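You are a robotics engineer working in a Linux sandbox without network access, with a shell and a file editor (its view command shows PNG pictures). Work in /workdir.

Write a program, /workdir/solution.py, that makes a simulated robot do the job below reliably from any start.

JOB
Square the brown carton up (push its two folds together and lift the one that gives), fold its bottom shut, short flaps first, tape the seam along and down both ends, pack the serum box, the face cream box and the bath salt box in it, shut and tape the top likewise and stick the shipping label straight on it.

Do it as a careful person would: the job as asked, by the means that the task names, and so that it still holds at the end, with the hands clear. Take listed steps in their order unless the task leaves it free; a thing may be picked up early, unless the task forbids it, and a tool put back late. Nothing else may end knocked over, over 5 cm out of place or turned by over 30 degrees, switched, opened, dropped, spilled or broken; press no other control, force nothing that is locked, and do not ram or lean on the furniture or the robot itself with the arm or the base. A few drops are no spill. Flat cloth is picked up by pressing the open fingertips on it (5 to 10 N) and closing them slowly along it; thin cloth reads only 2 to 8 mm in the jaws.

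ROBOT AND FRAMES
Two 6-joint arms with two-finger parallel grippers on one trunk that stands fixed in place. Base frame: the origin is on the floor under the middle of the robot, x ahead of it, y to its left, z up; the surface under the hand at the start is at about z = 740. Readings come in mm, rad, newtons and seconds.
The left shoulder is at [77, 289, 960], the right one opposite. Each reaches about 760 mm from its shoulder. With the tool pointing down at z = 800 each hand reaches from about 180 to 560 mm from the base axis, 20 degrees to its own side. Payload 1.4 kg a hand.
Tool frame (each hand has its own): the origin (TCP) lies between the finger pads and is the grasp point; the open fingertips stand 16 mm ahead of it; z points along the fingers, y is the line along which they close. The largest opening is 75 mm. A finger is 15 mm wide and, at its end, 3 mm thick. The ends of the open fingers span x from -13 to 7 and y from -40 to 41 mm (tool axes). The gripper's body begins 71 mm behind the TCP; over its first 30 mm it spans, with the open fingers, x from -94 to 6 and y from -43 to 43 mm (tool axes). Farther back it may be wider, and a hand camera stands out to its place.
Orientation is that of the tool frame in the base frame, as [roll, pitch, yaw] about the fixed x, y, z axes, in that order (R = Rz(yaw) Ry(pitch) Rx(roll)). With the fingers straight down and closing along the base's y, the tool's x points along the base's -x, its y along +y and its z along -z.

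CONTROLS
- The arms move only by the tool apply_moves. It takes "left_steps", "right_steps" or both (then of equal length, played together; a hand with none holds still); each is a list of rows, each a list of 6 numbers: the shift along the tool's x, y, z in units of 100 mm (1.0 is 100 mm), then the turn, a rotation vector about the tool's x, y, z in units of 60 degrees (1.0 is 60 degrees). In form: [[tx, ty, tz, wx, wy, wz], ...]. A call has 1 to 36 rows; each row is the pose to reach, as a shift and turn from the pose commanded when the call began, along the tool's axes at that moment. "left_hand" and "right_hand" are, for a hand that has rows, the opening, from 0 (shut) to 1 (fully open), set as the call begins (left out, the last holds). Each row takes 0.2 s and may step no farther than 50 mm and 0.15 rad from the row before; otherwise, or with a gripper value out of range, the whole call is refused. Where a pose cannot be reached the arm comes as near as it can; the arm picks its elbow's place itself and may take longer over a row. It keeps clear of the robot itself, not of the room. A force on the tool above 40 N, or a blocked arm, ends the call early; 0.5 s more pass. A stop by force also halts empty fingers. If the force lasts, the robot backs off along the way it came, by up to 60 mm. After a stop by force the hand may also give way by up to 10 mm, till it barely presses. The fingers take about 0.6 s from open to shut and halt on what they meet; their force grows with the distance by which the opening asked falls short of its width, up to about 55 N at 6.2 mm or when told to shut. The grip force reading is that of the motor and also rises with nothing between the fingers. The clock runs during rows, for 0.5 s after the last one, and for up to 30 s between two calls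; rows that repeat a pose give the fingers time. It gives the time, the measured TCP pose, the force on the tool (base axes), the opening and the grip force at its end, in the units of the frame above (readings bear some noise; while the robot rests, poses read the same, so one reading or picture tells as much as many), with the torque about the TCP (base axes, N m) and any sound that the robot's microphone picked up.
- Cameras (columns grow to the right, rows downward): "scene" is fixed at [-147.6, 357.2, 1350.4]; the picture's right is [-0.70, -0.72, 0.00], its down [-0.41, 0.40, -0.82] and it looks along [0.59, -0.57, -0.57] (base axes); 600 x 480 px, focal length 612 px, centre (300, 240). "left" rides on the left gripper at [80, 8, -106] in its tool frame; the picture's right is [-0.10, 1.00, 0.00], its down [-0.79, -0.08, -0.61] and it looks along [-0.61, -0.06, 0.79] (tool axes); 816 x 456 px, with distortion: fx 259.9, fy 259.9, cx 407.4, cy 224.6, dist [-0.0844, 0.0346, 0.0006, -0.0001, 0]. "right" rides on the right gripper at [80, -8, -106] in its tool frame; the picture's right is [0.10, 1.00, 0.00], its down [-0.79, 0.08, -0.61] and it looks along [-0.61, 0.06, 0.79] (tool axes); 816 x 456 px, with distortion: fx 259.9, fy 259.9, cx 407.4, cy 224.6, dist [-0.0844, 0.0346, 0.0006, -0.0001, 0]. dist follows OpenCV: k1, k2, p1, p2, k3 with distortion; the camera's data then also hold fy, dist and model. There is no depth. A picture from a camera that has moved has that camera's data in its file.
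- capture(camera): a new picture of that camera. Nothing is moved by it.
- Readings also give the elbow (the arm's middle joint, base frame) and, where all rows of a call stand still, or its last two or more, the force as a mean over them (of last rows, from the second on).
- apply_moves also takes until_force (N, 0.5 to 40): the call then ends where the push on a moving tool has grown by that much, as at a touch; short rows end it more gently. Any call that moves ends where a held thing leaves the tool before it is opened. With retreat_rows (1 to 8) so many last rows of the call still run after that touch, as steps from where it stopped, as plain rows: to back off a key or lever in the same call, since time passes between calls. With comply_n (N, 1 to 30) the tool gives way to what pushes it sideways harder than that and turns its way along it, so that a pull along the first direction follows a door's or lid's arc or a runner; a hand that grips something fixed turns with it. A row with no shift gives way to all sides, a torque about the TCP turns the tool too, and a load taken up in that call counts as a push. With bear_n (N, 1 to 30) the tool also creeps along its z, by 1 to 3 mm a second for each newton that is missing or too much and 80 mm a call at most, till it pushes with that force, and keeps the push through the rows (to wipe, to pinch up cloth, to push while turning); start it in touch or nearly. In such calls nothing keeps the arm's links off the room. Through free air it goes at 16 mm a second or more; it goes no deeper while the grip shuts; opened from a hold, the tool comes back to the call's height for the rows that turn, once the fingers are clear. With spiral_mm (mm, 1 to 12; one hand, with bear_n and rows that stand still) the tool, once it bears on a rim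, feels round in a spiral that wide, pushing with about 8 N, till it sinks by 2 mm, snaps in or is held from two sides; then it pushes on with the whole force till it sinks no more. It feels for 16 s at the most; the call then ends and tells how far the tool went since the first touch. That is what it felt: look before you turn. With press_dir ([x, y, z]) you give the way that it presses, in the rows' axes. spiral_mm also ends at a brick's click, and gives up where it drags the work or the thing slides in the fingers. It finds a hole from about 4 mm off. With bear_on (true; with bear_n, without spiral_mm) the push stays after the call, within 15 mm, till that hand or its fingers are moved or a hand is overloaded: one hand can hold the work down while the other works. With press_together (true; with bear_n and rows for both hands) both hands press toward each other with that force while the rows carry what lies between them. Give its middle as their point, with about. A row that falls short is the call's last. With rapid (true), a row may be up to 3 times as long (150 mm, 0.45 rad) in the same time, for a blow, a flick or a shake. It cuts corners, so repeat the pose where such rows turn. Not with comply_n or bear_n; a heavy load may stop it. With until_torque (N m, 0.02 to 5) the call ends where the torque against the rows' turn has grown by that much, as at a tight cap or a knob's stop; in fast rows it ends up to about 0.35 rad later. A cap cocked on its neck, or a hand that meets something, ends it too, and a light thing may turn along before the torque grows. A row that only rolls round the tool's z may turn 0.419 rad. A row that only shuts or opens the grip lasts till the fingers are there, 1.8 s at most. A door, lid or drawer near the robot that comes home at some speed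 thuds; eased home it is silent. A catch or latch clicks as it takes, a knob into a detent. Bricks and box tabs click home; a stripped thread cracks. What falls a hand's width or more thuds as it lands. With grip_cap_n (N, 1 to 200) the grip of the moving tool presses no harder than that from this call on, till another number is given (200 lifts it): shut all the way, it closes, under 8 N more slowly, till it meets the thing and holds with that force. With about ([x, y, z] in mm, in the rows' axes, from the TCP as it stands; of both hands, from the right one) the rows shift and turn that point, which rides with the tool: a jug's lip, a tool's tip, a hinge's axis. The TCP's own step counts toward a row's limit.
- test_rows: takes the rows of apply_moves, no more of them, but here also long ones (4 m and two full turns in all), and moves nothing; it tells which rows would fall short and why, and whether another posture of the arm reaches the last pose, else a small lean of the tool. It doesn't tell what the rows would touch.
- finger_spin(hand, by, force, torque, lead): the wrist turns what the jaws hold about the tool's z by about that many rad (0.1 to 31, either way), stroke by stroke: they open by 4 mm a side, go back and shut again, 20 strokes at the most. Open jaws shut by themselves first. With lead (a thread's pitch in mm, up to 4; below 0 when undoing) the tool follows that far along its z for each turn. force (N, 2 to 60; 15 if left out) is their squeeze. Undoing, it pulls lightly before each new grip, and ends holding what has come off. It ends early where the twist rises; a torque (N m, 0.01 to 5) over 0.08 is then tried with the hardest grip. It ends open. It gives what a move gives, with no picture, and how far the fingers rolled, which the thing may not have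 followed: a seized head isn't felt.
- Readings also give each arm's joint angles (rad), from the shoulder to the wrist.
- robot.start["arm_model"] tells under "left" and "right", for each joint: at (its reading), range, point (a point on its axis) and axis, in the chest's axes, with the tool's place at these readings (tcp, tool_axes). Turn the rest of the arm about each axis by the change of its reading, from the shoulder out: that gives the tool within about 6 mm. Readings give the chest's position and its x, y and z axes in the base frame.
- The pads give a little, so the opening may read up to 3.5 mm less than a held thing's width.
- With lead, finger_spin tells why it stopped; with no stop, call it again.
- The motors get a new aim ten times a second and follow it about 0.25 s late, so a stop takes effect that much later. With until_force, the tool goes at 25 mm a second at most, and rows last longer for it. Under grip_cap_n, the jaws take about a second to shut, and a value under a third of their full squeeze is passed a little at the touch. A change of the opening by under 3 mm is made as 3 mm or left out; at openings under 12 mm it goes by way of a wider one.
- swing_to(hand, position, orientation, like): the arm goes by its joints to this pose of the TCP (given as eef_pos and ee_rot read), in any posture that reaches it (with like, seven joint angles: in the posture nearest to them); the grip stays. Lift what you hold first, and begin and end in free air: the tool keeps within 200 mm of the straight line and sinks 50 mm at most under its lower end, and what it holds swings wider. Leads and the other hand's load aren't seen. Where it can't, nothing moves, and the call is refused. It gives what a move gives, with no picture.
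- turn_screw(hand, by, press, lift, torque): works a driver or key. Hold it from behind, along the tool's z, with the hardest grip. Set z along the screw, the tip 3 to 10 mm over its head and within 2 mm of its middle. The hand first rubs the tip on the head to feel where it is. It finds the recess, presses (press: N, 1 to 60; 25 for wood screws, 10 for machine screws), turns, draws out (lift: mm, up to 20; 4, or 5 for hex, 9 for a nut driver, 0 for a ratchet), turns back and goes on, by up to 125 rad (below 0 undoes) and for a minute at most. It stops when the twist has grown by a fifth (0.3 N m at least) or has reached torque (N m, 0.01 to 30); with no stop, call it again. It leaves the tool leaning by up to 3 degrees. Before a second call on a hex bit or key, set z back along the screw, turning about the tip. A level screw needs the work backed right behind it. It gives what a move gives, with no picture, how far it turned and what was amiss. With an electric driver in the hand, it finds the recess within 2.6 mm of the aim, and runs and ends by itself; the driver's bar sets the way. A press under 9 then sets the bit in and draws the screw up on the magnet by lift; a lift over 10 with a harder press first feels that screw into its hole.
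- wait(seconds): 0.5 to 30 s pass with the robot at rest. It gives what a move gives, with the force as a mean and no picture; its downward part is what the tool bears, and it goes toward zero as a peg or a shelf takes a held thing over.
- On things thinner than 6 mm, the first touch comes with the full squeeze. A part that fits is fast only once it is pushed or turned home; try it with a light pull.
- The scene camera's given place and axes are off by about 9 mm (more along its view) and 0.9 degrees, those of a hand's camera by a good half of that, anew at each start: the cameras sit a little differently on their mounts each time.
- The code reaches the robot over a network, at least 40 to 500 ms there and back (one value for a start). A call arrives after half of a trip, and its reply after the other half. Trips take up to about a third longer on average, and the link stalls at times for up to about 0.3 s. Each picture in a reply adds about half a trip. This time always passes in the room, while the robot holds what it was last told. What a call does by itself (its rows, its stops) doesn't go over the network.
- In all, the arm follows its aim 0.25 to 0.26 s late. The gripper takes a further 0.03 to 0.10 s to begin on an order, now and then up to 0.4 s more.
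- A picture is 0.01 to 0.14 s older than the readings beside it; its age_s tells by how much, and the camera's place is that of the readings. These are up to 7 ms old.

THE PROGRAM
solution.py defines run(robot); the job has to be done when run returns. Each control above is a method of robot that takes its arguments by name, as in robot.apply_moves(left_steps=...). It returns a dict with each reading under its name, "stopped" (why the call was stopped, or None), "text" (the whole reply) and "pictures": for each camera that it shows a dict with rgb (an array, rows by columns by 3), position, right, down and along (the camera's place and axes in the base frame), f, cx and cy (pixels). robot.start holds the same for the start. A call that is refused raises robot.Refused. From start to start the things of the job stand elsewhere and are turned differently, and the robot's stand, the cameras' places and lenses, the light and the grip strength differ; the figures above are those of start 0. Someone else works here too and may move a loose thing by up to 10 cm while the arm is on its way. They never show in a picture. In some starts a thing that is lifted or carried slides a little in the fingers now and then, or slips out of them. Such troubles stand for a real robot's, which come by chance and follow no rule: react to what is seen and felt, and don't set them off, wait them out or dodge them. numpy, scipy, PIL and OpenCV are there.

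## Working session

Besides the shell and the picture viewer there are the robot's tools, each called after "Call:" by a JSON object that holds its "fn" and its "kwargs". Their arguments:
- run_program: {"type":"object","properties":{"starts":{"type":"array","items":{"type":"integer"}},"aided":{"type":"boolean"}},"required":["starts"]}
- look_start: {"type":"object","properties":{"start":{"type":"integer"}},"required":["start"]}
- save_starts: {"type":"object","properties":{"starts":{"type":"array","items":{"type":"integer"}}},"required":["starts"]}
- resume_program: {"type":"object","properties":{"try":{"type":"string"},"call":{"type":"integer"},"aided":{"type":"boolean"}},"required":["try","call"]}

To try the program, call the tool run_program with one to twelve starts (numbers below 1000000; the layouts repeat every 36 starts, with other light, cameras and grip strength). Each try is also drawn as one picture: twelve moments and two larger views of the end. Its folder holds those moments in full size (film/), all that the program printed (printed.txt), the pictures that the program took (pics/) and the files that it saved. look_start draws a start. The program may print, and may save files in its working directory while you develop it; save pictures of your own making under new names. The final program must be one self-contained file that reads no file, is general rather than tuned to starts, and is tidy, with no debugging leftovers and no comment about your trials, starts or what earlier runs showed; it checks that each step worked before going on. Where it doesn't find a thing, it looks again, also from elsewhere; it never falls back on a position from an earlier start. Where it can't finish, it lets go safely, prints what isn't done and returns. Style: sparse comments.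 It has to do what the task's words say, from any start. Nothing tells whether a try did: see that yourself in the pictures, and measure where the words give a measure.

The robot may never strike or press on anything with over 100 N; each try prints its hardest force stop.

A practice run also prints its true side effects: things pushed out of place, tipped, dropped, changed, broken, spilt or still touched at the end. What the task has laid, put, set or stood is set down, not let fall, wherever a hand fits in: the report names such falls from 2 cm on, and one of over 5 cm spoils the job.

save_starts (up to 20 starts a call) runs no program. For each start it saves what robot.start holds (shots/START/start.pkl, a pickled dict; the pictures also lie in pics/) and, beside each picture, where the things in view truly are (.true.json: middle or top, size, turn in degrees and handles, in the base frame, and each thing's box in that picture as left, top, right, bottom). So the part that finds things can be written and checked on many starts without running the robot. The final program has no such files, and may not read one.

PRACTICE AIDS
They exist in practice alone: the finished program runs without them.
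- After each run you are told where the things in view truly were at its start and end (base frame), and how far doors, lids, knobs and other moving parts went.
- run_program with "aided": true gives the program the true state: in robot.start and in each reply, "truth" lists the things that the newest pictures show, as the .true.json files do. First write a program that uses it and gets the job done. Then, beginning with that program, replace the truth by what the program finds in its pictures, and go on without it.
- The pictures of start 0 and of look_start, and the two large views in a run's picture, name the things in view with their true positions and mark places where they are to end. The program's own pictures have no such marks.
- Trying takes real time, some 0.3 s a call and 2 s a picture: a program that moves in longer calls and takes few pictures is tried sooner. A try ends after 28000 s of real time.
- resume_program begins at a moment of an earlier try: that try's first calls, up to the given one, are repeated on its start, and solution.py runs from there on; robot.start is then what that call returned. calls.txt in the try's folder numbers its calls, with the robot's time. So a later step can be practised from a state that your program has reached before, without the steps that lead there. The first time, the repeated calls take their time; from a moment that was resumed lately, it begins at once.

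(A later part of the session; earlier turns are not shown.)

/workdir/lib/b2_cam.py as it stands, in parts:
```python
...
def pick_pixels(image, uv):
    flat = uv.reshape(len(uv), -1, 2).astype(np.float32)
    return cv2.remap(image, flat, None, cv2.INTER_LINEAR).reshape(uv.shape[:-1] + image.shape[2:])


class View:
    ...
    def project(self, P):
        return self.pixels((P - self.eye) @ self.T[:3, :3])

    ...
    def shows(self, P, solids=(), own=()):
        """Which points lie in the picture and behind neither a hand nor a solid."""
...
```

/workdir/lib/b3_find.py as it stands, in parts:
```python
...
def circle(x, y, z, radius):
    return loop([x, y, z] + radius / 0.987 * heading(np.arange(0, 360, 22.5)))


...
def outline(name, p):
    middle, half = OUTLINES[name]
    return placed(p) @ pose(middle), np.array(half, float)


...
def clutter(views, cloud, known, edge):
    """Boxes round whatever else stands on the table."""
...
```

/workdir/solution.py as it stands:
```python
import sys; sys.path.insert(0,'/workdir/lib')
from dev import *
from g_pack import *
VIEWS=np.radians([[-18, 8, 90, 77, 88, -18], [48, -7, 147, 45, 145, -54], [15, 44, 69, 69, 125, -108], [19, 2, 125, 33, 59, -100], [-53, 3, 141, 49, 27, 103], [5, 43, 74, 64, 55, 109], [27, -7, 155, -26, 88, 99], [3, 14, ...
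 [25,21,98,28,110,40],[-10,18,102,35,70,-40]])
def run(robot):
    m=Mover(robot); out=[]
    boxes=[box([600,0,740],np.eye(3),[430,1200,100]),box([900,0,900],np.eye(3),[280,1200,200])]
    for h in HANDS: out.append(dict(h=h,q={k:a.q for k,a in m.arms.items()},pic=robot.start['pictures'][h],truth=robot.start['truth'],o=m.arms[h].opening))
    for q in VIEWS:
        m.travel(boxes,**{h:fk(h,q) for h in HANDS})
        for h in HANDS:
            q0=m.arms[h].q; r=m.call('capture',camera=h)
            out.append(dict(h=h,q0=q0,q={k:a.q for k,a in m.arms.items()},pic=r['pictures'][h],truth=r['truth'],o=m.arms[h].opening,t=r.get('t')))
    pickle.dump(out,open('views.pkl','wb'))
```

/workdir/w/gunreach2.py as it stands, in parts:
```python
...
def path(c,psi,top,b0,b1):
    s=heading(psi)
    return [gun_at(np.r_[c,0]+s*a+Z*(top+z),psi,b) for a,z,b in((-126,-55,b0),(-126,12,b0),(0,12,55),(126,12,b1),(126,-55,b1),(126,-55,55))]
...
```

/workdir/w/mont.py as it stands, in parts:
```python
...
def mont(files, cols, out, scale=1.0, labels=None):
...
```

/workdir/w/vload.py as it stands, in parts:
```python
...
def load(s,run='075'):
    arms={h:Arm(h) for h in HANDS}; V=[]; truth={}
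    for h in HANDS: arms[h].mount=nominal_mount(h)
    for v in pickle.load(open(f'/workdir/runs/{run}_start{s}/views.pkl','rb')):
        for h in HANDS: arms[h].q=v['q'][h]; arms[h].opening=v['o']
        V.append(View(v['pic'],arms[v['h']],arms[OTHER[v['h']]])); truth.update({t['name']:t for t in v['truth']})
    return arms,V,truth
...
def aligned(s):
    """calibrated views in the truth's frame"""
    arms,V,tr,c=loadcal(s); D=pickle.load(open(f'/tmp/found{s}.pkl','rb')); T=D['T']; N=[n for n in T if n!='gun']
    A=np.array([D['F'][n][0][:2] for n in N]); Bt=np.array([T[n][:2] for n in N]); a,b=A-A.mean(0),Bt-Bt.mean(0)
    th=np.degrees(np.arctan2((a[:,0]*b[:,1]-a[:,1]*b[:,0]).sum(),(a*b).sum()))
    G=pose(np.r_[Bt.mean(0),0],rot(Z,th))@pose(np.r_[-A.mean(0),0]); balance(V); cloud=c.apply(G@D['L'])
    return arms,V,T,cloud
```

View /workdir/start0/pics/000_scene.png

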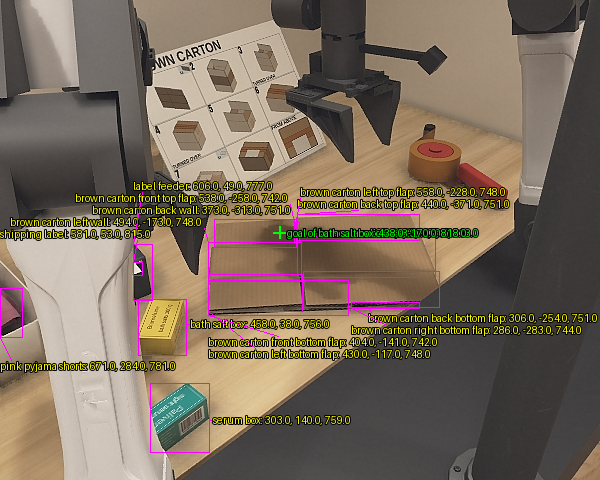

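```bash
cd /workdir; cat w/lay.py; python w/lay.py; cat w/place4.py | head -60; for r in 012 013 014 015; do echo == $r; cat runs/${r}_start19/printed.txt | cut -c1-260 | head -40; done; ls runs/015_start19
```

```text
import json,numpy as np,cv2,sys
sys.path.insert(0,'/workdir/src')
from base import *
def things(s):
    T={}
    for c in ['scene','left','right']:
        for t in json.load(open(f'/workdir/shots/{s}/pics/000_{c}.true.json'))['things']:
            T[t['name']]=t
    return T
def flat(T):
    if 'brown carton' in T:
        t=T['brown carton']; return np.array(t['centre'][:2]),t['yaw']
    if 'brown carton back wall' in T:
        t=T['brown carton back wall']; a=np.array(t['axis']); v=-a; yaw=np.degrees(np.arctan2(v[1],v[0]))-90
        return np.array(t['centre'][:2])-150*heading(yaw)[:2],yaw
    return None,None
if __name__=='__main__':
    tiles=[];names={}
    k=0.19
    for s in range(36):
        T=things(s)
        im=np.full((int(750*k),int(1400*k),3),255,np.uint8)
        def px(P): P=np.asarray(P,float); return np.stack([(600-P[...,1])*k,(850-P[...,0])*k],-1).astype(np.int32)
        def rect(c,yaw,a0,a1,b0,b1,col,th=1):
            u=heading(yaw)[:2];v=heading(yaw+90)[:2]
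            P=px([c+a*u+b*v for a,b in((a0,b0),(a1,b0),(a1,b1),(a0,b1))])
            cv2.fillPoly(im,[P],col) if th<0 else cv2.polylines(im,[P],True,col,th)
        for y in range(-600,601,300): cv2.line(im,tuple(px([100,y])),tuple(px([850,y])),(225,225,225) if y else (150,150,150))
        for x in range(200,801,200): cv2.line(im,tuple(px([x,-800])),tuple(px([x,600])),(225,225,225))
        c,yaw=flat(T)
        if c is not None:
            rect(c,yaw,-110,260,-126,126,(90,140,190),-1); rect(c,yaw,-110,110,-126,-50,(50,90,140),-1)
        for n,t in T.items():
            names[n]=names.get(n,0)+1
            if 'carton' in n and 'leaflet' not in n or 'size' not in t or 'centre' not in t: continue
            col={'serum box':(160,160,0),'face cream box':(200,100,255),'bath salt box':(0,200,230),'red tape gun':(0,0,255),'label feeder':(0,0,0),'shipping label':(0,160,0)}.get(n,(130,130,130))
            a,b=t['size'][:2]; rect(np.array(t['centre'][:2]),t['yaw'],-a/2,a/2,-b/2,b/2,col,-1 if 'box' in n else 1)
        cv2.putText(im,str(s),(2,14),0,0.5,(0,0,0)); cv2.rectangle(im,(0,0),im.shape[1::-1],(0,0,0)); tiles.append(im)
    cv2.imwrite('/workdir/w/a.png',np.vstack([np.hstack(tiles[i:i+6]) for i in range(0,36,6)]))
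    print({n:v for n,v in names.items() if 'flap' not in n})
{'serum box': 36, 'brown carton inside': 36, 'face cream box': 36, 'bath salt box': 36, 'shipping label': 36, 'brown carton back wall': 35, 'brown carton left wall': 36, 'label feeder': 10, 'pink pyjama shorts': 1, 'brown carton': 33, 'red tape gun': 7, 'brown carton right wall': 14, 'face oil bottle': 8, 'wrapped face soap': 3}
exec(open('/workdir/w/place2.py').read().split('for rim in')[0])
for x,y,yaw in ((440,-180,-50),(460,-140,-50),(420,-220,-50)):
  for a in (-7,-15,-25):
    c=Carton([x,y],yaw,847); c.angle.update(F=a,B=a); s=f'{x} {y} {a}: '
    for n in PACKED:
        G,w=b.packing(n,c); i=np.argmax(w.score()); 
        s+=f"{n[:5]} {w.grid[w.index[i]][[1,3]]} {[round(float(m[i]),1) for m in w.margins.values()]} keys {(clearance(w.balls[i],c.parts())).round().astype(int).tolist()} | "
    print(s)
== 012
[21] t=34.8 down | l p=[354,-45,753] e=[-1,2,0]/1 F=[1,1,6] W=[0,-2,-5] o=0.0 | r p=[458,-441,760] e=[-2,-2,2]/0 F=[0,1,1] W=[0,0,0] o=0.0
[22] t=36.5 touch | l p=[354,-45,753] e=[-1,2,0]/1 F=[0,0,6] W=[1,-1,-5] o=0.0 | r p=[449,-413,756] e=[-4,3,-2]/1 F=[1,-6,0] W=[-1,4,1] o=0.0
[23] t=37.7 (8,10) | l p=[353,-47,755] e=[-1,-2,1]/1 F=[0,7,7] W=[2,-8,-5] o=0.0 | r p=[447,-412,766] e=[-3,1,0]/1 F=[8,-11,-2] W=[-2,7,1] o=0.0
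[24] t=39.0 (10,20) | l p=[353,-48,755] e=[0,-2,2]/1 F=[-3,9,6] W=[3,-9,-5] o=0.0 | r p=[447,-410,775] e=[-2,3,0]/1 F=[0,-8,-3] W=[-3,9,1] o=0.0
[25] t=40.2 (15,20) | l p=[353,-49,755] e=[-1,-3,2]/1 F=[-1,11,6] W=[4,-13,-5] o=0.0 | r p=[447,-408,778] e=[-2,5,2]/1 F=[3,-14,0] W=[-4,13,0] o=0.0
[26] t=41.4 (20,20) | l p=[354,-50,756] e=[0,-4,3]/1 F=[-6,19,6] W=[5,-18,-5] o=0.0 | r p=[447,-406,782] e=[-2,6,6]/1 F=[6,-19,-2] W=[-5,18,-1] o=0.0
[27] t=42.7 (24,20) | l p=[354,-51,757] e=[0,-6,4]/2 F=[-3,19,6] W=[6,-22,-4] o=0.0 | r p=[446,-402,787] e=[-3,11,11]/2 F=[7,-21,2] W=[-6,21,-3] o=0.0
     carton [389.0, -160.0, 742.0] yaw -76.0 tilt 0 bbf=-0 btf=-0 bw=166 fbf=0 lbf=-0 ltf=-0 lw=14 rbf=-0 rtf=-0 rw=14 
== 013
[28] t=44.3 eased | l p=[353,-46,754] e=[-1,-1,0]/1 F=[0,3,4] W=[1,-3,-4] o=0.0 | r p=[449,-411,792] e=[-1,4,4]/0 F=[1,-2,-1] W=[-1,3,-2] o=0.0
[29] t=47.0 90 | l p=[353,-45,753] e=[-1,0,0]/1 F=[0,1,3] W=[1,-1,-4] o=0.0 | r p=[414,-272,900] e=[0,0,-4]/1 F=[5,0,0] W=[0,3,0] o=0.0
     carton [390.0, -161.0, 743.0] yaw -75.0 tilt 1 bbf=-0 btf=-0 bw=88 fbf=0 lbf=-0 ltf=-0 lw=92 rbf=-0 rtf=-0 rw=92 
     carton [390.0, -161.0, 749.0] yaw -75.0 tilt 3 bbf=-0 btf=-0 bw=112 fbf=0 ftf=1 lbf=-0 ltf=-0 lw=68 rbf=-0 rw=68 
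[33] t=51.0 110 | l p=[353,-46,753] e=[-1,0,0]/1 F=[0,1,3] W=[1,-1,-4] o=0.0 | r p=[403,-241,893] e=[2,-18,-1]/3 F=[4,-5,1] W=[-1,4,0] o=0.0
     carton [392.0, -178.0, 745.0] yaw -77.0 tilt 2 bbf=-0 btf=-0 bw=68 fbf=0 lbf=-0 ltf=4 lw=112 rbf=-0 rtf=-0 rw=112 
     carton [391.0, -161.0, 742.0] yaw -75.0 tilt 0 bbf=-0 btf=-0 bw=107 fbf=0 ftf=1 lbf=-0 ltf=1 lw=73 rbf=-0 rw=73 
     carton [391.0, -161.0, 742.0] yaw -75.0 tilt 0 bbf=-0 btf=-0 bw=107 fbf=0 lbf=-0 ltf=1 lw=73 rbf=-0 rtf=-0 rw=73 
== 014
[36] t=55.3 off | l p=[353,-46,753] e=[-1,0,0]/1 F=[-1,1,4] W=[1,-1,-4] o=0.0 | r p=[452,-407,849] e=[-1,-4,-1]/1 F=[-6,2,-1] W=[0,1,1] o=0.0
     carton [391.0, -161.0, 742.0] yaw -75.0 tilt 0 bbf=-0 btf=-0 bw=128 fbf=0 lbf=-0 ltf=1 lw=52 rbf=-0 rw=52 gun [433.0, -577.0, 769.0] yaw 4.0 tilt 0 
     carton [391.0, -161.0, 742.0] yaw -75.0 tilt 0 bbf=-0 btf=-0 bw=128 fbf=0 lbf=-0 ltf=1 lw=52 rbf=-0 rtf=-0 rw=52 
[41] t=65.3 140 | l p=[348,-12,755] e=[0,9,-1]/2 F=[3,2,-2] W=[0,-2,-3] o=0.0 | r p=[389,-197,862] e=[0,-35,12]/7 F=[2,-8,10] W=[-1,9,-8] o=0.0
     carton [392.0, -170.0, 753.0] yaw -78.0 tilt 6 bbf=-0 btf=-0 bw=45 fbf=0 lbf=-0 ltf=2 lw=135 rbf=-0 rtf=-0 rw=135 
[44] t=69.5 off | l p=[344,-15,755] e=[-3,6,-1]/1 F=[2,-1,-2] W=[0,-1,-2] o=0.0 | r p=[446,-374,871] e=[2,-3,3]/1 F=[-6,1,-1] W=[0,0,-1] o=0.0
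     carton [393.0, -148.0, 742.0] yaw -76.0 tilt 0 bbf=0 bw=98 fbf=0 ftf=1 lbf=-0 ltf=1 lw=82 rbf=-0 rtf=-0 rw=82 gun [433.0, -577.0, 769.0] yaw 4.0 tilt 0 
== 015
[46] t=73.2 108 | l p=[347,-15,754] e=[-12,13,0]/4 F=[-5,5,7] W=[2,-6,-9] o=0.0 | r p=[405,-213,893] e=[-1,0,-2]/1 F=[1,-3,0] W=[0,2,-1] o=0.0
[48] t=77.3 136 | l p=[323,103,912] e=[-5,1,-1]/1 F=[1,0,-2] W=[0,0,0] o=0.0 | r p=[391,-151,856] e=[0,1,0]/1 F=[-1,-3,3] W=[0,0,-3] o=0.0
     carton [392.0, -138.0, 742.0] yaw -76.0 tilt 0 bbf=0 btf=-0 bw=45 fbf=0 lbf=-0 ltf=1 lw=135 rbf=-0 rtf=-0 rw=135 
[51] t=89.3 off | l p=[323,104,913] e=[-4,2,-1]/1 F=[1,0,-1] W=[0,-1,0] o=0.0 | r p=[436,-334,883] e=[0,-1,1]/1 F=[0,1,1] W=[0,0,0] o=0.0
     carton [392.0, -137.0, 742.0] yaw -76.0 tilt 0 bbf=0 btf=-0 bw=88 fbf=0 lbf=-0 ltf=1 lw=92 rbf=-0 rtf=-0 rw=92 gun [433.0, -577.0, 769.0] yaw 4.0 tilt 0 
[54] t=95.1 flap45 | l p=[323,104,913] e=[-4,2,-1]/1 F=[2,-2,-2] W=[0,-1,0] o=0.0 | r p=[299,-167,879] e=[6,5,9]/2 F=[2,1,5] W=[3,0,-6] o=0.0
     carton [406.0, -133.0, 742.0] yaw -76.0 tilt 0 bbf=33 btf=-0 bw=88 fbf=1 lbf=-0 ltf=1 lw=92 rbf=-0 rtf=-0 rw=92 
     carton [406.0, -133.0, 742.0] yaw -76.0 tilt 0 bbf=15 btf=-0 bw=88 fbf=1 lbf=-0 ltf=1 lw=92 rbf=-0 rtf=-0 rw=92 
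calls.txt
film
film.png
log45.pkl
log46.pkl
log47.pkl
log48.pkl
log49.pkl
log51.pkl
log52.pkl
log53.pkl
log54.pkl
log55.pkl
log56.pkl
log57.pkl
pics
printed.txt
solution.py
state45.pkl
state46.pkl
state47.pkl
state48.pkl
state49.pkl
state51.pkl
state52.pkl
state53.pkl
state54.pkl
state55.pkl
state56.pkl
state57.pkl
```

```bash
cd /workdir; for r in 012 013 015; do echo == $r; cat runs/${r}_start19/solution.py; done; cat w/mont.py w/last.sh
```

```text
== 012
import sys; sys.path.insert(0,'/workdir/src')
from motion0 import *
def run(robot):
    b=Bot(robot,'/workdir/runs/009_start19/state20.pkl')
    F=pose([380,-130,740],rot(Z,-75)); u=F[:3,0]; v=F[:3,1]
    a=np.radians(32); c=np.radians(0)
    RL=frame(-Z*np.cos(a)+u*np.sin(a),-v); RR=frame(-Z*np.cos(c)-u*np.sin(c),-v)
    R0=frame(-Z*np.cos(.2)+u*np.sin(.2),-v)
    L=lambda a,z,R=RL:tipped(put(F,[a,0,z]),R)
    R=lambda a,z:tipped(put(F,[a,0,z]),RR)
    b.go(left=[L(-122,20,R0),L(-122,2,R0),L(-75,2,R0),L(-80,4),(L(-78,0),-4*Z)],right=[R(320,40),R(320,2)],mm=20,hold=1); b.show('down')
    b.go(left=(L(-78,0),-4*Z),right=(R(295,2),-5*u),n=4); b.show('touch')
    def here(h): return pose(b.at(h)[:3,3],b.aim(h)[:3,:3])
    l,r=here('left'),here('right')
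    for f,z in((8,10),(10,20),(15,20),(20,20),(24,20)):
        b.go(left=(l,f*u-5*Z),right=(shifted(r,z*Z),-f*u+(.5+f*z/370)*Z*(z>0)),n=2); b.show((f,z))
        if np.linalg.norm(b.at('left')[:3,3]-b.at('right')[:3,3])<350: break
    b.look('left'); b.look('scene'); b.carton()
== 013
import sys; sys.path.insert(0,'/workdir/src')
from motion0 import *
def run(robot):
    b=Bot(robot,'/workdir/runs/012_start19/state27.pkl')
    F=pose([389,-160,740],rot(Z,-76)); u=F[:3,0]; v=F[:3,1]
    l=b.aim('left'); RR=b.aim('right')[:3,:3]
    def C(a,d=0):
        a=np.radians(a); return tipped(put(F,[110+150*np.cos(a)+5+d,0,3.5+150*np.sin(a)-6]),RR)
    def W(a,f):
        a=np.radians(a); return -f*unit(u*(220+150*np.cos(a))+Z*150*np.sin(a))
    b.go(left=(l,4*u-4*Z),right=(C(13),W(13,4)),n=4); b.show('eased')
    b.go(left=(l,2*u-4*Z),right=[(C(a),W(a,3)) for a in range(20,91,10)],hold=1); b.show('90')
    b.look('right'); b.carton()
    b.go(right=C(90,50)); b.look('right'); b.carton()
    b.go(right=[C(90),(C(100),W(100,1)),(C(110),W(110,1))],hold=1); b.show('110')
    b.look('right'); b.carton()
    b.go(right=[C(100),C(90),C(90,40)]); b.look('right'); b.carton()
    b.call('wait',seconds=3);  b.look('scene'); b.carton()
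== 015
import sys; sys.path.insert(0,'/workdir/src')
from motion0 import *
def run(robot):
    b=Bot(robot,'/workdir/runs/014_start19/state44.pkl')
    F=pose([393,-148,740],rot(Z,-76)); u=F[:3,0]; v=F[:3,1]
    RR=b.aim('right')[:3,:3]; RL=b.aim('left')[:3,:3]
    def C(a,d=0,lean=0):
        a=np.radians(a); return tipped(put(F,[110+150*np.cos(a)+5+d+lean*.15,0,3.5+150*np.sin(a)-6]),rot(v,-lean)@RR)
    L=lambda a,z:tipped(put(F,[a,0,z]),RL)
    b.go(left=(L(-116,0),-3*Z),right=[C(75,10),C(82)])
    b.go(right=[(C(90,0,10),-1*u),(C(100,0,20),-2*u-Z),(C(108,0,25),-2*u-2*Z)])
    b.show('108')
    b.go(left=[L(-125,10),L(-170,90),L(-250,160)])
    b.go(right=[(C(a,0,25),-.5*u-3*Z) for a in (117,126,136)],hold=1); b.show('136')
    b.look('scene'); b.carton()
    b.call('wait',seconds=8)
    b.go(right=[C(a,3,25) for a in range(126,59,-11)],hold=1); b.show('off')
    b.look('scene'); b.carton()
    t=b.truth['brown carton']; F=pose([*t['centre'][:2],740],rot(Z,t['yaw'])); u=F[:3,0]; v=F[:3,1]
    # long flap on top, near end
    az=t['yaw']+90
    def P(a,r=55,d=2):
        a=np.radians(a); return tipped(put(F,[10,-54-r*np.cos(a)-d*np.sin(a),155-r*np.sin(a)+d*np.cos(a)]),tool([0,0,0],az,min(np.degrees(a)*.6,50))[:3,:3])
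    b.go(right=[shifted(b.aim('right'),70*Z),P(0,55,40)])
    b.go(right=[P(a) for a in range(0,46,15)],hold=1); b.show('flap45'); b.look('scene'); b.carton()
    b.go(right=[P(a) for a in range(30,-16,-15)],hold=1); b.look('scene'); b.carton()
import sys, numpy as np, cv2
def mont(files, cols, out, scale=1.0, labels=None):
    ims=[cv2.imread(f) if isinstance(f,str) else f for f in files]
    ims=[cv2.resize(i,None,fx=scale,fy=scale,interpolation=cv2.INTER_AREA if scale<1 else cv2.INTER_CUBIC) for i in ims]
    h=max(i.shape[0] for i in ims); w=max(i.shape[1] for i in ims)
    rows=(len(ims)+cols-1)//cols
    M=np.zeros((rows*h,cols*w,3),np.uint8)
    for k,i in enumerate(ims):
        r,c=divmod(k,cols); M[r*h:r*h+i.shape[0],c*w:c*w+i.shape[1]]=i
        if labels: cv2.putText(M,str(labels[k]),(c*w+4,r*h+18),0,0.6,(0,255,0),2)
    cv2.imwrite(out,M)
if __name__=='__main__':
    out=sys.argv[1]; cols=int(sys.argv[2]); sc=float(sys.argv[3]); fs=sys.argv[4:]
    mont(fs,cols,out,sc,[f.split('/')[-1].split('.')[0] for f in fs])
#!/bin/bash
# montage of the newest run's pictures: last.sh cols scale [count] [pattern]
d=$(ls -d /workdir/runs/* | tail -1); echo $d
python3 /workdir/w/mont.py /workdir/w/a.png $1 $2 $(ls $d/pics/*${4}.png | grep -v '/000_' | tail -${3:-12})
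```

View /workdir/w/a.png

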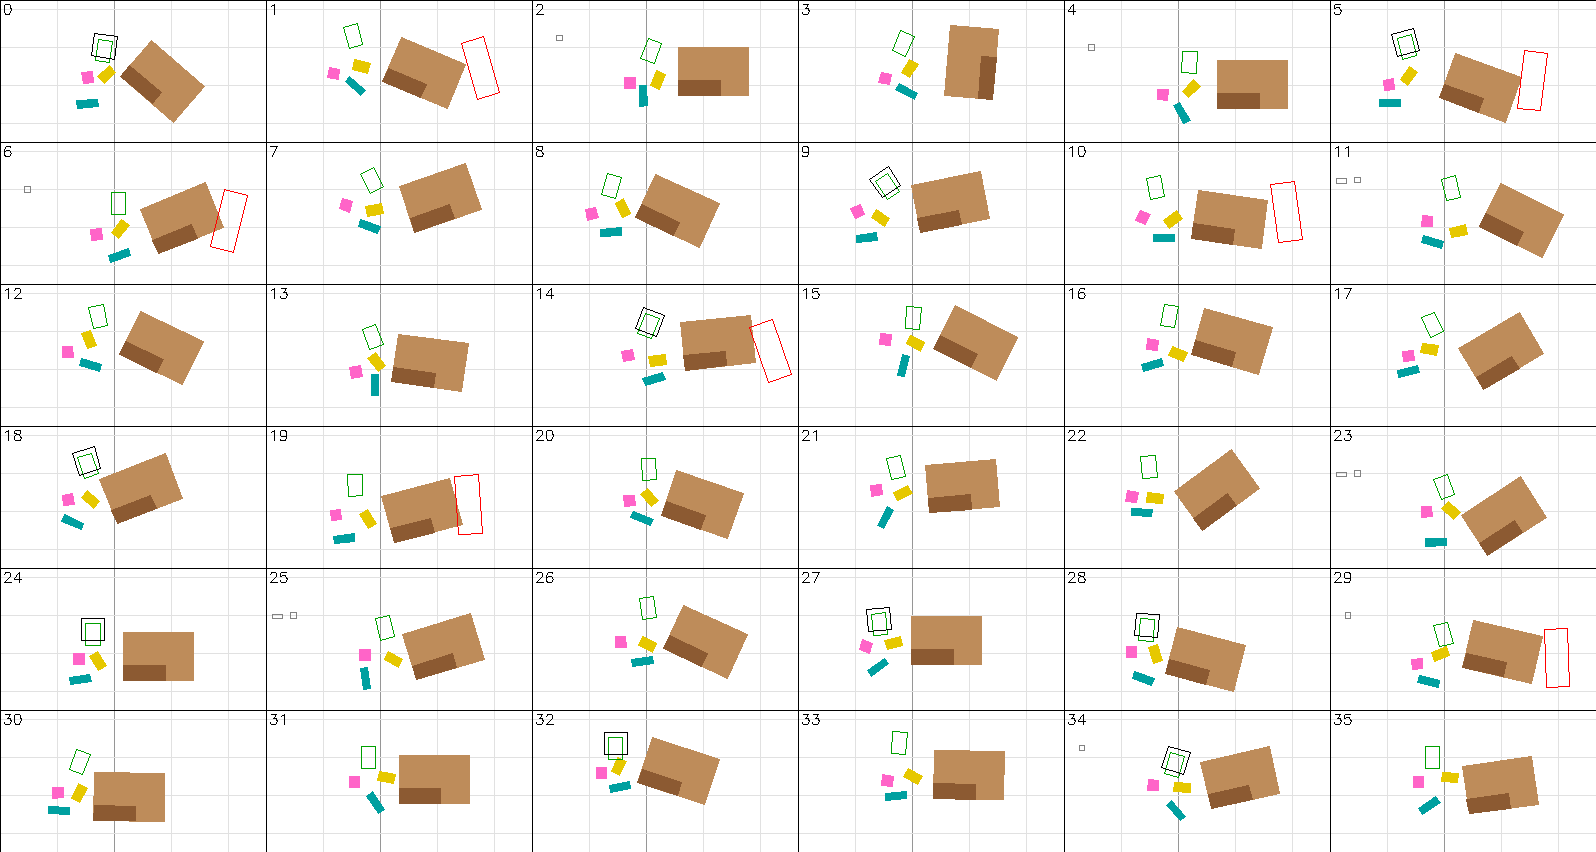

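```bash
cd /workdir; python - <<'E'
import pickle,glob,re,os,sys
sys.path.insert(0,'/workdir/lib'); sys.path.insert(0,'/workdir/src')
for r in sorted(glob.glob('runs/*_start19')):
    L=sorted(glob.glob(r+'/log*.pkl'),key=lambda f:int(re.findall(r'log(\d+)',f)[0]))
    if int(r[5:8])<35 or not L: continue
    s=''
    for f in L:
        d=pickle.load(open(f,'rb')); rr=d['r'] if 'r' in d else d
        s+=' '+re.findall(r'log(\d+)',f)[0]+''.join(k[0] for k in rr['pictures'])
    print(r[5:8],s)
d=pickle.load(open(sorted(glob.glob('runs/066_start19/log*.pkl'))[0],'rb'))
for t in d['r']['truth']:
    if 'carton' in t['name']: print(t)
E
cat runs/065_start19/solution.py runs/071_start19/solution.py runs/073_start19/solution.py
```

```text
import sys; sys.path.insert(0,'/workdir/lib')
from dev import *
from f_turn import *
class B(Dev,Turner): pass
def run(robot):
    b=B(robot).setup('060_start19/state199')
    c=Carton((393,-180),-40,916); c.angle.update(R=91,L=93,F=90,B=90)
    b.things['gun']=box([402,-561,770],rot(Z,45),[155,65,30])
    b.lay_over(c,np.array([500,-160.]),-65); b.snap('scene'); b.tell()
    b.tip_up(np.array([500,-160.]),-65,Carton((460,-180),-45,847),54)
    b.travel(b.room(),right=pose([300,-400,990],b.rest('right')[:3,:3]))
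    b.snap('scene'); b.tell()
import sys; sys.path.insert(0,'/workdir/lib')
from dev import *
from g_pack import *
class B(Dev,Packer): pass
def run(robot):
    b=B(robot).setup('070_start19/state273'); b.edge=195
    c=Carton((440,-186),-54,843); c.angle.update(F=-9,B=-10); b.measure(c)
    b.fold_short(c); b.measure(c)
    b.fold_long(c); b.measure(c)
    b.travel(b.room()+c.bulk(),left=b.rest('left'))
    b.take_gun(pose([403,-560,740],rot(Z,45)),gun_grasp(1),c.bulk())
    b.tape(c); b.measure(c)
    b.put_gun(pose([403,-560,740],rot(Z,45)),b.room()+c.bulk()); b.measure(c)
import sys; sys.path.insert(0,'/workdir/lib')
from dev import *
from g_pack import *
class B(Dev,Packer): pass
def run(robot):
    b=B(robot).setup('072_start19/state331'); b.edge=195
    c=Carton((455,-201),-57,843); c.angle.update(F=90,B=90,L=90,R=90)
    boxes=b.room()+c.bulk()
    a=heading(2); edge=np.array([539,130,815.])-57*a
    z=rot(np.cross(Z,a),22)@a; T=pose(edge-2*z+1*Z,frame(z,np.cross(Z,a)))
    b.travel(boxes,dict(left=26),left=shifted(T,-50*z),right=b.viewpoint('right',edge+20*a,[-0.25,-1,0.4],boxes,far=(170,210))); b.snap('left')
    b.go(mm=12,hold=1,left=T); b.show('at'); b.snap('right')
    b.go(grips=dict(left=0),hold=3,options=dict(grip_cap_n=200)); b.show('pinched'); b.snap('right')
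    lab=lambda: print([(t['centre'],t['size'],t['yaw'],t['tilt'],t['foot_top_z']) for k,t in b.truth.items() if 'shipping' in k])
    lab()
    b.go(mm=6,left=shifted(T,20*Z-10*a)); b.show('up'); b.snap('right'); lab()
    b.go(mm=8,left=shifted(T,50*Z-40*a)); b.show('up'); b.snap('right'); lab()
    b.go(mm=10,left=shifted(T,70*Z-100*a)); b.show('up'); b.snap('right'); lab(); b.snap('left')Traceback (most recent call last):
  File "<stdin>", line 4, in <module>
  File "<stdin>", line 4, in <lambda>
IndexError: list index out of range
```

```bash
cd /workdir; python - <<'E'
import pickle,glob,re,os,sys
sys.path.insert(0,'/workdir/lib'); sys.path.insert(0,'/workdir/src')
for r in sorted(glob.glob('runs/*_start19')):
    L=sorted(glob.glob(r+'/log[0-9]*.pkl'),key=lambda f:int(re.findall(r'log(\d+)',f)[0]))
    if int(r[5:8])<13 or not L: continue
    s=''
    for f in L:
        d=pickle.load(open(f,'rb')); rr=d['r'] if 'r' in d else d
        k=''.join(k[0] for k in rr['pictures'])
        if k!='s': s+=' '+re.findall(r'log(\d+)',f)[0]+k
    if s: print(r[5:8],s,end=' | ')
d=pickle.load(open(sorted(glob.glob('runs/066_start19/log*.pkl'))[0],'rb'))
for t in d['r']['truth']:
    if 'carton' in t['name']: print(t)
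E
```

```text
013  28 29 30r 31 32r 33 34r 35 36r | 014  36 37r 39r 40 41 42r 44 45r | 015  45 46 47 48 51 53 54 56 | 016  57 58 59 60 61 62 63 64r 65 66 67 68 69l 70r 71 72l | 017  63 64 65 66 67 68l 69r 70 | 018  71 72 74l 75 77 79 81 | 019  71 72 73 74 75 77 79l | 020  78 79 80 82 83l 84 | 021  63 64 65 66 67 68 69 71 72 73 74 75 76 78l 79r | 022  74r 75l 76 77r 78l 79 80r 81l 82 83r 84l 85 86r 87l | 023  64 65 66 67r 68l 69 70r 71 72 74l | 024  64 65l 66 67l 68 69l 70 71l | 025  64 65 66 67r 68l 69 70r 71 72 74l | 026  64 65 66 67 68r 69l 70 71r 72 73 75l | 027  67l 68 69l 70 71l 72 73l 74 75l 76 77l | 028  64 65 66 67 68r 69l 70 71r 72 73 75l | 029  64 65 66 67 68 69 70 71 72 73 74 75 76 77 78 79 80 81l | 030  21 22 23 24 25 26 27 28 29 30 31 32 33 34 35 36 37 38 39 40l | 031  64 65 66 67l 68 69l 70 71l 72 73l 74 75l 76 77l 78 79l 80 81l 82 83l | 032  71 72 73 74r 75 76r 77 78r 79 80r 81 82r 83 84r 85 86r | 033  52 53l | 034  52 53l 54 55 56 57l 58 59l 60 61l 62 63l 64 65l | 035  64 65 66r 67 68r 69 70l 71 72l 73 74 75l | 036  75 76 77 79 80r 81 82r 83 84r | 037  75 76 77 78 79r 80 81 82l 83 84l | 038  75 76 77 78 79r 80 81 82l 83 84l | 039  75 76 77 78 79r 80 81 82l 83 84l 86 87 88 89 90l 91 92 93r 94 95r | 040  75 76 77 78l 79 81 82l 83 85 86l 87 | 041  73 74 75 76l 77 79 80 81 82 83r 84 85 86l 87 88l | 042  81r 86l 91r 96l | 043  88l 92l | 044  86l 91r | 045  93l 95l 98l 100l 103l 105l | 046  113r 115r 117r 119r 121r | 047  112r 114r 116r 118r 120r | 048  127r 129r 131r 133r 135r | 050  125r 127r 129r 133r 135r 137r 139r 141r | 051  134r 136r 138r 140r 142r 144r | 052  134r 136r 138r 140r 142r 144r 146r | 053  158r 161r 164r | 054  169l 171l 174l 177l | 055  179l 181l 183l 186l 188l 190l | 056  154r 178l | 057  185l | 059  192l 194l | 066  241r 252r 275r | 067  241r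 253r 277r | 070  237r 261r 273r | 072  325l 327l 329l 331r | 073  334l 336r 338r 340r 342r 344r 345l | 074  347r 349r 351r 353r 355r 357r 359r | {'name': 'brown carton', 'centre': [534.0, -117.0, 792.0], 'size': [220.0, 101.0, 4.0], 'yaw': -42.0, 'tilt': 90, 'foot_top_z': [742.0, 843.0]}
{'name': 'brown carton inside', 'top': [483.0, -174.0, 748.0], 'size': [208.0, 138.0], 'yaw': -42.0}
{'name': 'brown carton back top flap', 'centre': [433.0, -238.0, 881.0], 'handles': [[431.0, -240.0, 911.0]], 'moves': 'turns', 'axis': [-0.74, 0.67, 0.0], 'pivot': [436.0, -235.0, 843.0], 'now': -5.9, 'shut_open': [90.0, 0.0]}
{'name': 'brown carton left top flap', 'centre': [402.0, -102.0, 877.0], 'handles': [[403.0, -102.0, 907.0]], 'moves': 'turns', 'axis': [0.64, 0.77, 0.0], 'pivot': [402.0, -101.0, 839.0], 'now': 1.5, 'shut_open': [90.0, 0.0]}
{'name': 'brown carton right top flap', 'centre': [568.0, -251.0, 877.0], 'handles': [[568.0, -251.0, 907.0]], 'moves': 'turns', 'axis': [-0.64, -0.77, 0.0], 'pivot': [568.0, -251.0, 839.0], 'now': -0.0, 'shut_open': [90.0, 0.0]}
{'name': 'brown carton front top flap', 'centre': [537.0, -113.0, 881.0], 'handles': [[540.0, -110.0, 910.0]], 'moves': 'turns', 'axis': [0.74, -0.67, 0.0], 'pivot': [534.0, -117.0, 843.0], 'now': -7.2, 'shut_open': [90.0, 0.0]}
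{'name': 'brown carton back wall', 'centre': [436.0, -235.0, 792.0], 'moves': 'turns', 'axis': [0.0, 0.0, -1.0], 'pivot': [519.0, -307.0, 792.0], 'now': 92.5, 'shut_open': [90.0, 0.0]}
{'name': 'brown carton left wall', 'centre': [402.0, -101.0, 792.0], 'moves': 'turns', 'axis': [0.0, 0.0, -1.0], 'pivot': [355.0, -160.0, 792.0], 'now': 87.5, 'shut_open': [90.0, 0.0]}
{'name': 'brown carton right wall', 'centre': [568.0, -251.0, 792.0], 'moves': 'turns', 'axis': [0.0, 0.0, -1.0], 'pivot': [614.0, -192.0, 792.0], 'now': 87.5, 'shut_open': [90.0, 0.0]}
{'name': 'brown carton back bottom flap', 'centre': [461.0, -207.0, 742.0], 'handles': [[508.0, -209.0, 742.0]], 'moves': 'turns', 'axis': [0.74, -0.67, 0.0], 'pivot': [436.0, -235.0, 742.0], 'now': 90.3, 'shut_open': [90.0, 0.0]}
{'name': 'brown carton left bottom flap', 'centre': [431.0, -126.0, 746.0], 'handles': [[439.0, -163.0, 746.0]], 'moves': 'turns', 'axis': [-0.64, -0.77, 0.0], 'pivot': [402.0, -101.0, 746.0], 'now': 90.4, 'shut_open': [90.0, 0.0]}
{'name': 'brown carton front bottom flap', 'centre': [508.0, -145.0, 742.0], 'handles': [[462.0, -143.0, 742.0]], 'moves': 'turns', 'axis': [-0.74, 0.67, 0.0], 'pivot': [534.0, -117.0, 742.0], 'now': 90.3, 'shut_open': [90.0, 0.0]}
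{'name': 'carton leaflet', 'centre': [768.0, -244.0, 873.0], 'size': [420.0, 193.0, 265.0], 'yaw': -82.0, 'tilt': 0, 'foot_top_z': [740.0, 1005.0]}
```

```bash
cd /workdir; ls /tmp/*.pkl | head -40; cat > w/showcl.py <<'E'
import sys; sys.path.insert(0,'/workdir/w')
from vload import *
tiles=[]
for s in map(int,sys.argv[1:]):
    arms,V,T,cloud=aligned(s); D=pickle.load(open(f'/workdir/w/layout{s}.pkl','rb'))
    xs,ys=np.arange(1000,150,-3.),np.arange(650,-850,-3.)
    P=np.stack(np.broadcast_arrays(xs[:,None],ys[None],TABLE+10),-1).astype(np.float32)
    ims=[]
    for v in V:
        ok=v.shows(P)&(v.eye[2]-750>0.4*np.linalg.norm(P-v.eye,axis=-1)); im=pick_pixels(v.rgb,v.project(P)).astype(float); im[~ok]=np.nan; ims.append(im)
    import warnings; warnings.simplefilter('ignore')
    im=np.nan_to_num(np.nanmedian(ims,0))[...,::-1].astype(np.uint8).copy()
    px=lambda P:np.c_[(650-P[:,1])/3,(1000-P[:,0])/3].astype(np.int32)
    cl=clutter(V,cloud,[outline(n,p) for n,p in D['T'].items()],D['edge'])
    for Tm,h in cl+[outline(n,p) for n,p in D['T'].items()]:
        Q=px(put(Tm,np.array([[1,1,0],[1,-1,0],[-1,-1,0],[-1,1,0]])*h)); cv2.polylines(im,[Q],True,(0,255,0)); cv2.putText(im,str(int(h[2])),tuple(Q.mean(0).astype(int).tolist()),0,.4,(255,0,0))
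    for p in cloud[(cloud[:,2]>765)]: cv2.circle(im,tuple(px(p[None])[0].tolist()),1,(0,0,255) if p[2]>860 else (255,255,0))
    cv2.putText(im,str(s),(4,16),0,.6,(0,255,0),2); tiles.append(im)
cv2.imwrite('w/a.png',mont(tiles,3,'w/a.png') or cv2.imread('w/a.png'))
E
python w/showcl.py 0 3 4 22 23 30
```

```text
/tmp/cal0.pkl
/tmp/cal1.pkl
/tmp/cal11.pkl
/tmp/cal17.pkl
/tmp/cal22.pkl
/tmp/cal23.pkl
/tmp/cal3.pkl
/tmp/cal30.pkl
/tmp/cal32.pkl
/tmp/cal4.pkl
/tmp/cal6.pkl
/tmp/cal9.pkl
/tmp/found0.pkl
/tmp/found1.pkl
/tmp/found11.pkl
/tmp/found17.pkl
/tmp/found22.pkl
/tmp/found23.pkl
/tmp/found3.pkl
/tmp/found30.pkl
/tmp/found32.pkl
/tmp/found4.pkl
/tmp/found6.pkl
/tmp/found9.pkl
```

View /workdir/w/a.png

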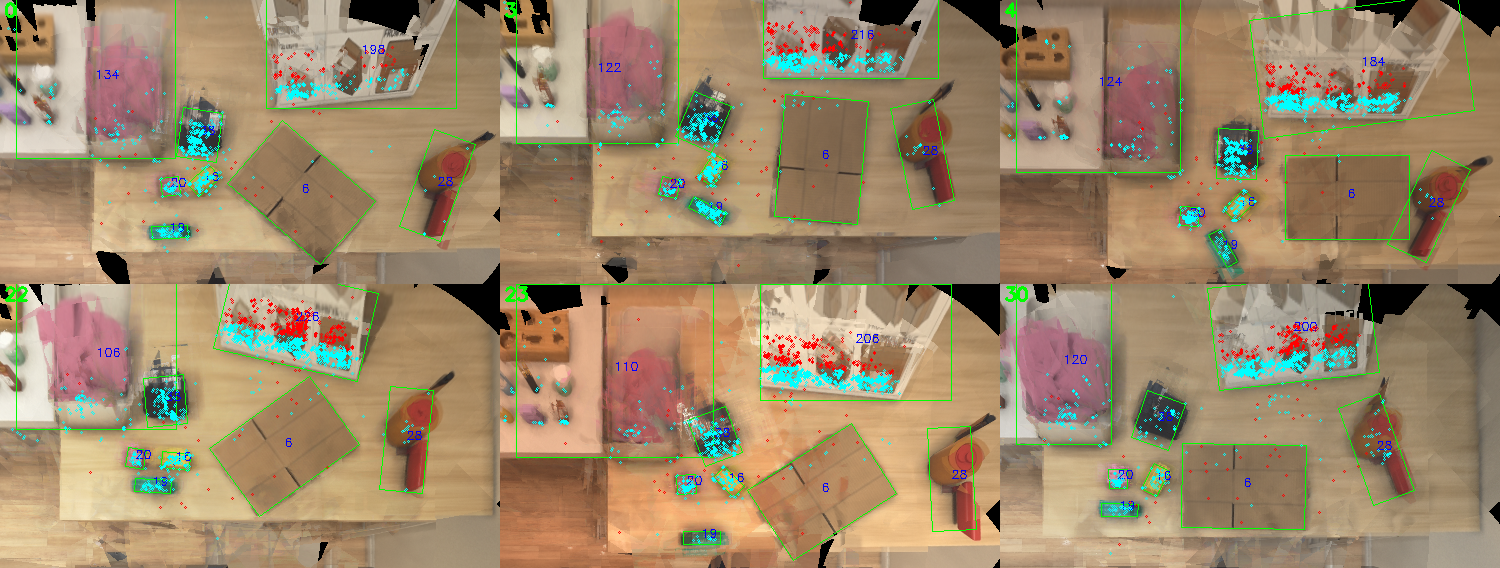

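```bash
cd /workdir; cat w/place2.py; python - <<'E'
import pickle,numpy as np,glob
np.set_printoptions(precision=0,suppress=True,linewidth=200)
for s in (0,1,3,4,6,9,11,17,22,23,30,32):
    D=pickle.load(open(f'/workdir/w/layout{s}.pkl','rb')); print(s,D['edge'],{k.split()[0]:v.round().astype(int).tolist() for k,v in D['T'].items()})
E
```

```text
import sys; sys.path.insert(0,'/workdir/lib')
from dev import *
import c_flaps,d_tape,g_pack
from g_pack import *
c_flaps.DEBUG=d_tape.DEBUG=g_pack.DEBUG=False
class D(Dry,Packer): pass
b=D(Stub()); b.things={}
g=gun_grasp(1); Di=inv(g)
def ev(c):
    b.right.release()
    sw=b.short_ways(c); s=min(w.margin() for w in sw.values())
    c.angle.update(L=91,R=91,F=-5,B=-5)
    lw=min(w.margin() for w in b.long_ways(c).values())
    b.right.hold(np.c_[put(Di,GUN_BALLS[:,:3]),GUN_BALLS[:,3]]); b.right.width=24
    run=b.tape_run(c,g); P=np.array([T for l in run.values() for T,_ in l]); q,m=b.right.solve(P)
    poses = lambda *legs: [T for leg in legs for T, _ in run[leg]]
    tr=clearance(b.right.balls(q)[:,:-3],TRUNK).min()
    h=b.hold_ways(c,poses('up','over')); b.left.aim=b.left.solve(h.T[0,1])[0]
    be=b.beside_ways(c,poses("over")[-1:] + poses("along", "down", "cut")).margin()
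    return s,lw,min(m.min()/.25,tr/25),h.margin(),be
for rim in (847,916):
  for yaw in (-66,-60,-52,-45):
    print('rim',rim,'yaw',yaw,' short/long/gun/hold/beside')
    for x in (400,430,460):
        print('  x',x,'  '.join('%4.1f/%3.1f/%3.1f/%3.1f/%3.1f'%ev(Carton([x,y],yaw,rim)) for y in (-220,-180,-140,-100)))
0 244.0 {'serum': [303, 140, 93], 'bath': [458, 38, -47], 'face': [441, 138, -84], 'flat': [471, -199, -131], 'gun': [443, -662, -20], 'label': [581, 53, -8]}
1 294.0 {'serum': [397, 130, 49], 'bath': [500, 99, 76], 'face': [464, 243, -100], 'flat': [495, -163, -113], 'gun': [493, -529, 16], 'label': [662, 141, 15]}
3 294.0 {'serum': [369, 27, 62], 'bath': [490, 12, -32], 'face': [437, 141, -103], 'flat': [448, -308, -5], 'gun': [537, -618, 12], 'label': [622, 46, -23]}
4 194.0 {'serum': [255, -20, -150], 'bath': [383, -69, -45], 'face': [351, 81, -93], 'flat': [407, -317, -90], 'label': [523, -61, -2], 'gun': [380, -638, -25]}
6 194.0 {'serum': [251, -30, -71], 'bath': [391, -33, -39], 'face': [363, 91, -85], 'flat': [420, -288, -68], 'gun': [435, -605, -14], 'label': [528, -23, 0]}
9 294.0 {'serum': [347, 237, -84], 'bath': [449, 166, 58], 'face': [484, 285, -66], 'flat': [519, -127, -79], 'gun': [524, -491, 15], 'label': [617, 127, 34]}
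11 244.0 {'serum': [324, 59, 73], 'bath': [380, -77, 102], 'face': [434, 89, -93], 'flat': [468, -340, -116], 'label': [607, -38, 13], 'gun': [503, -706, 25]}
17 294.0 {'serum': [391, 189, 104], 'bath': [507, 77, 80], 'face': [471, 187, -85], 'flat': [457, -237, -59], 'gun': [509, -600, 27], 'label': [635, 59, 24]}
22 294.0 {'serum': [394, 191, -93], 'bath': [469, 122, -96], 'face': [477, 242, -99], 'flat': [469, -143, -54], 'gun': [532, -570, -6], 'label': [635, 152, 5]}
23 196.0 {'serum': [238, 44, -89], 'bath': [406, -37, 45], 'face': [399, 90, -87], 'flat': [335, -254, -57], 'label': [530, -1, 21], 'gun': [415, -705, 3]}
30 244.0 {'serum': [321, 291, 89], 'bath': [412, 183, 152], 'face': [415, 295, -89], 'flat': [394, -6, -91], 'gun': [504, -480, 20], 'label': [576, 180, -20]}
32 344.0 {'serum': [446, 137, -79], 'bath': [552, 143, -25], 'face': [520, 235, -90], 'flat': [552, -100, -108], 'gun': [546, -524, 0], 'label': [649, 160, 0]}
```

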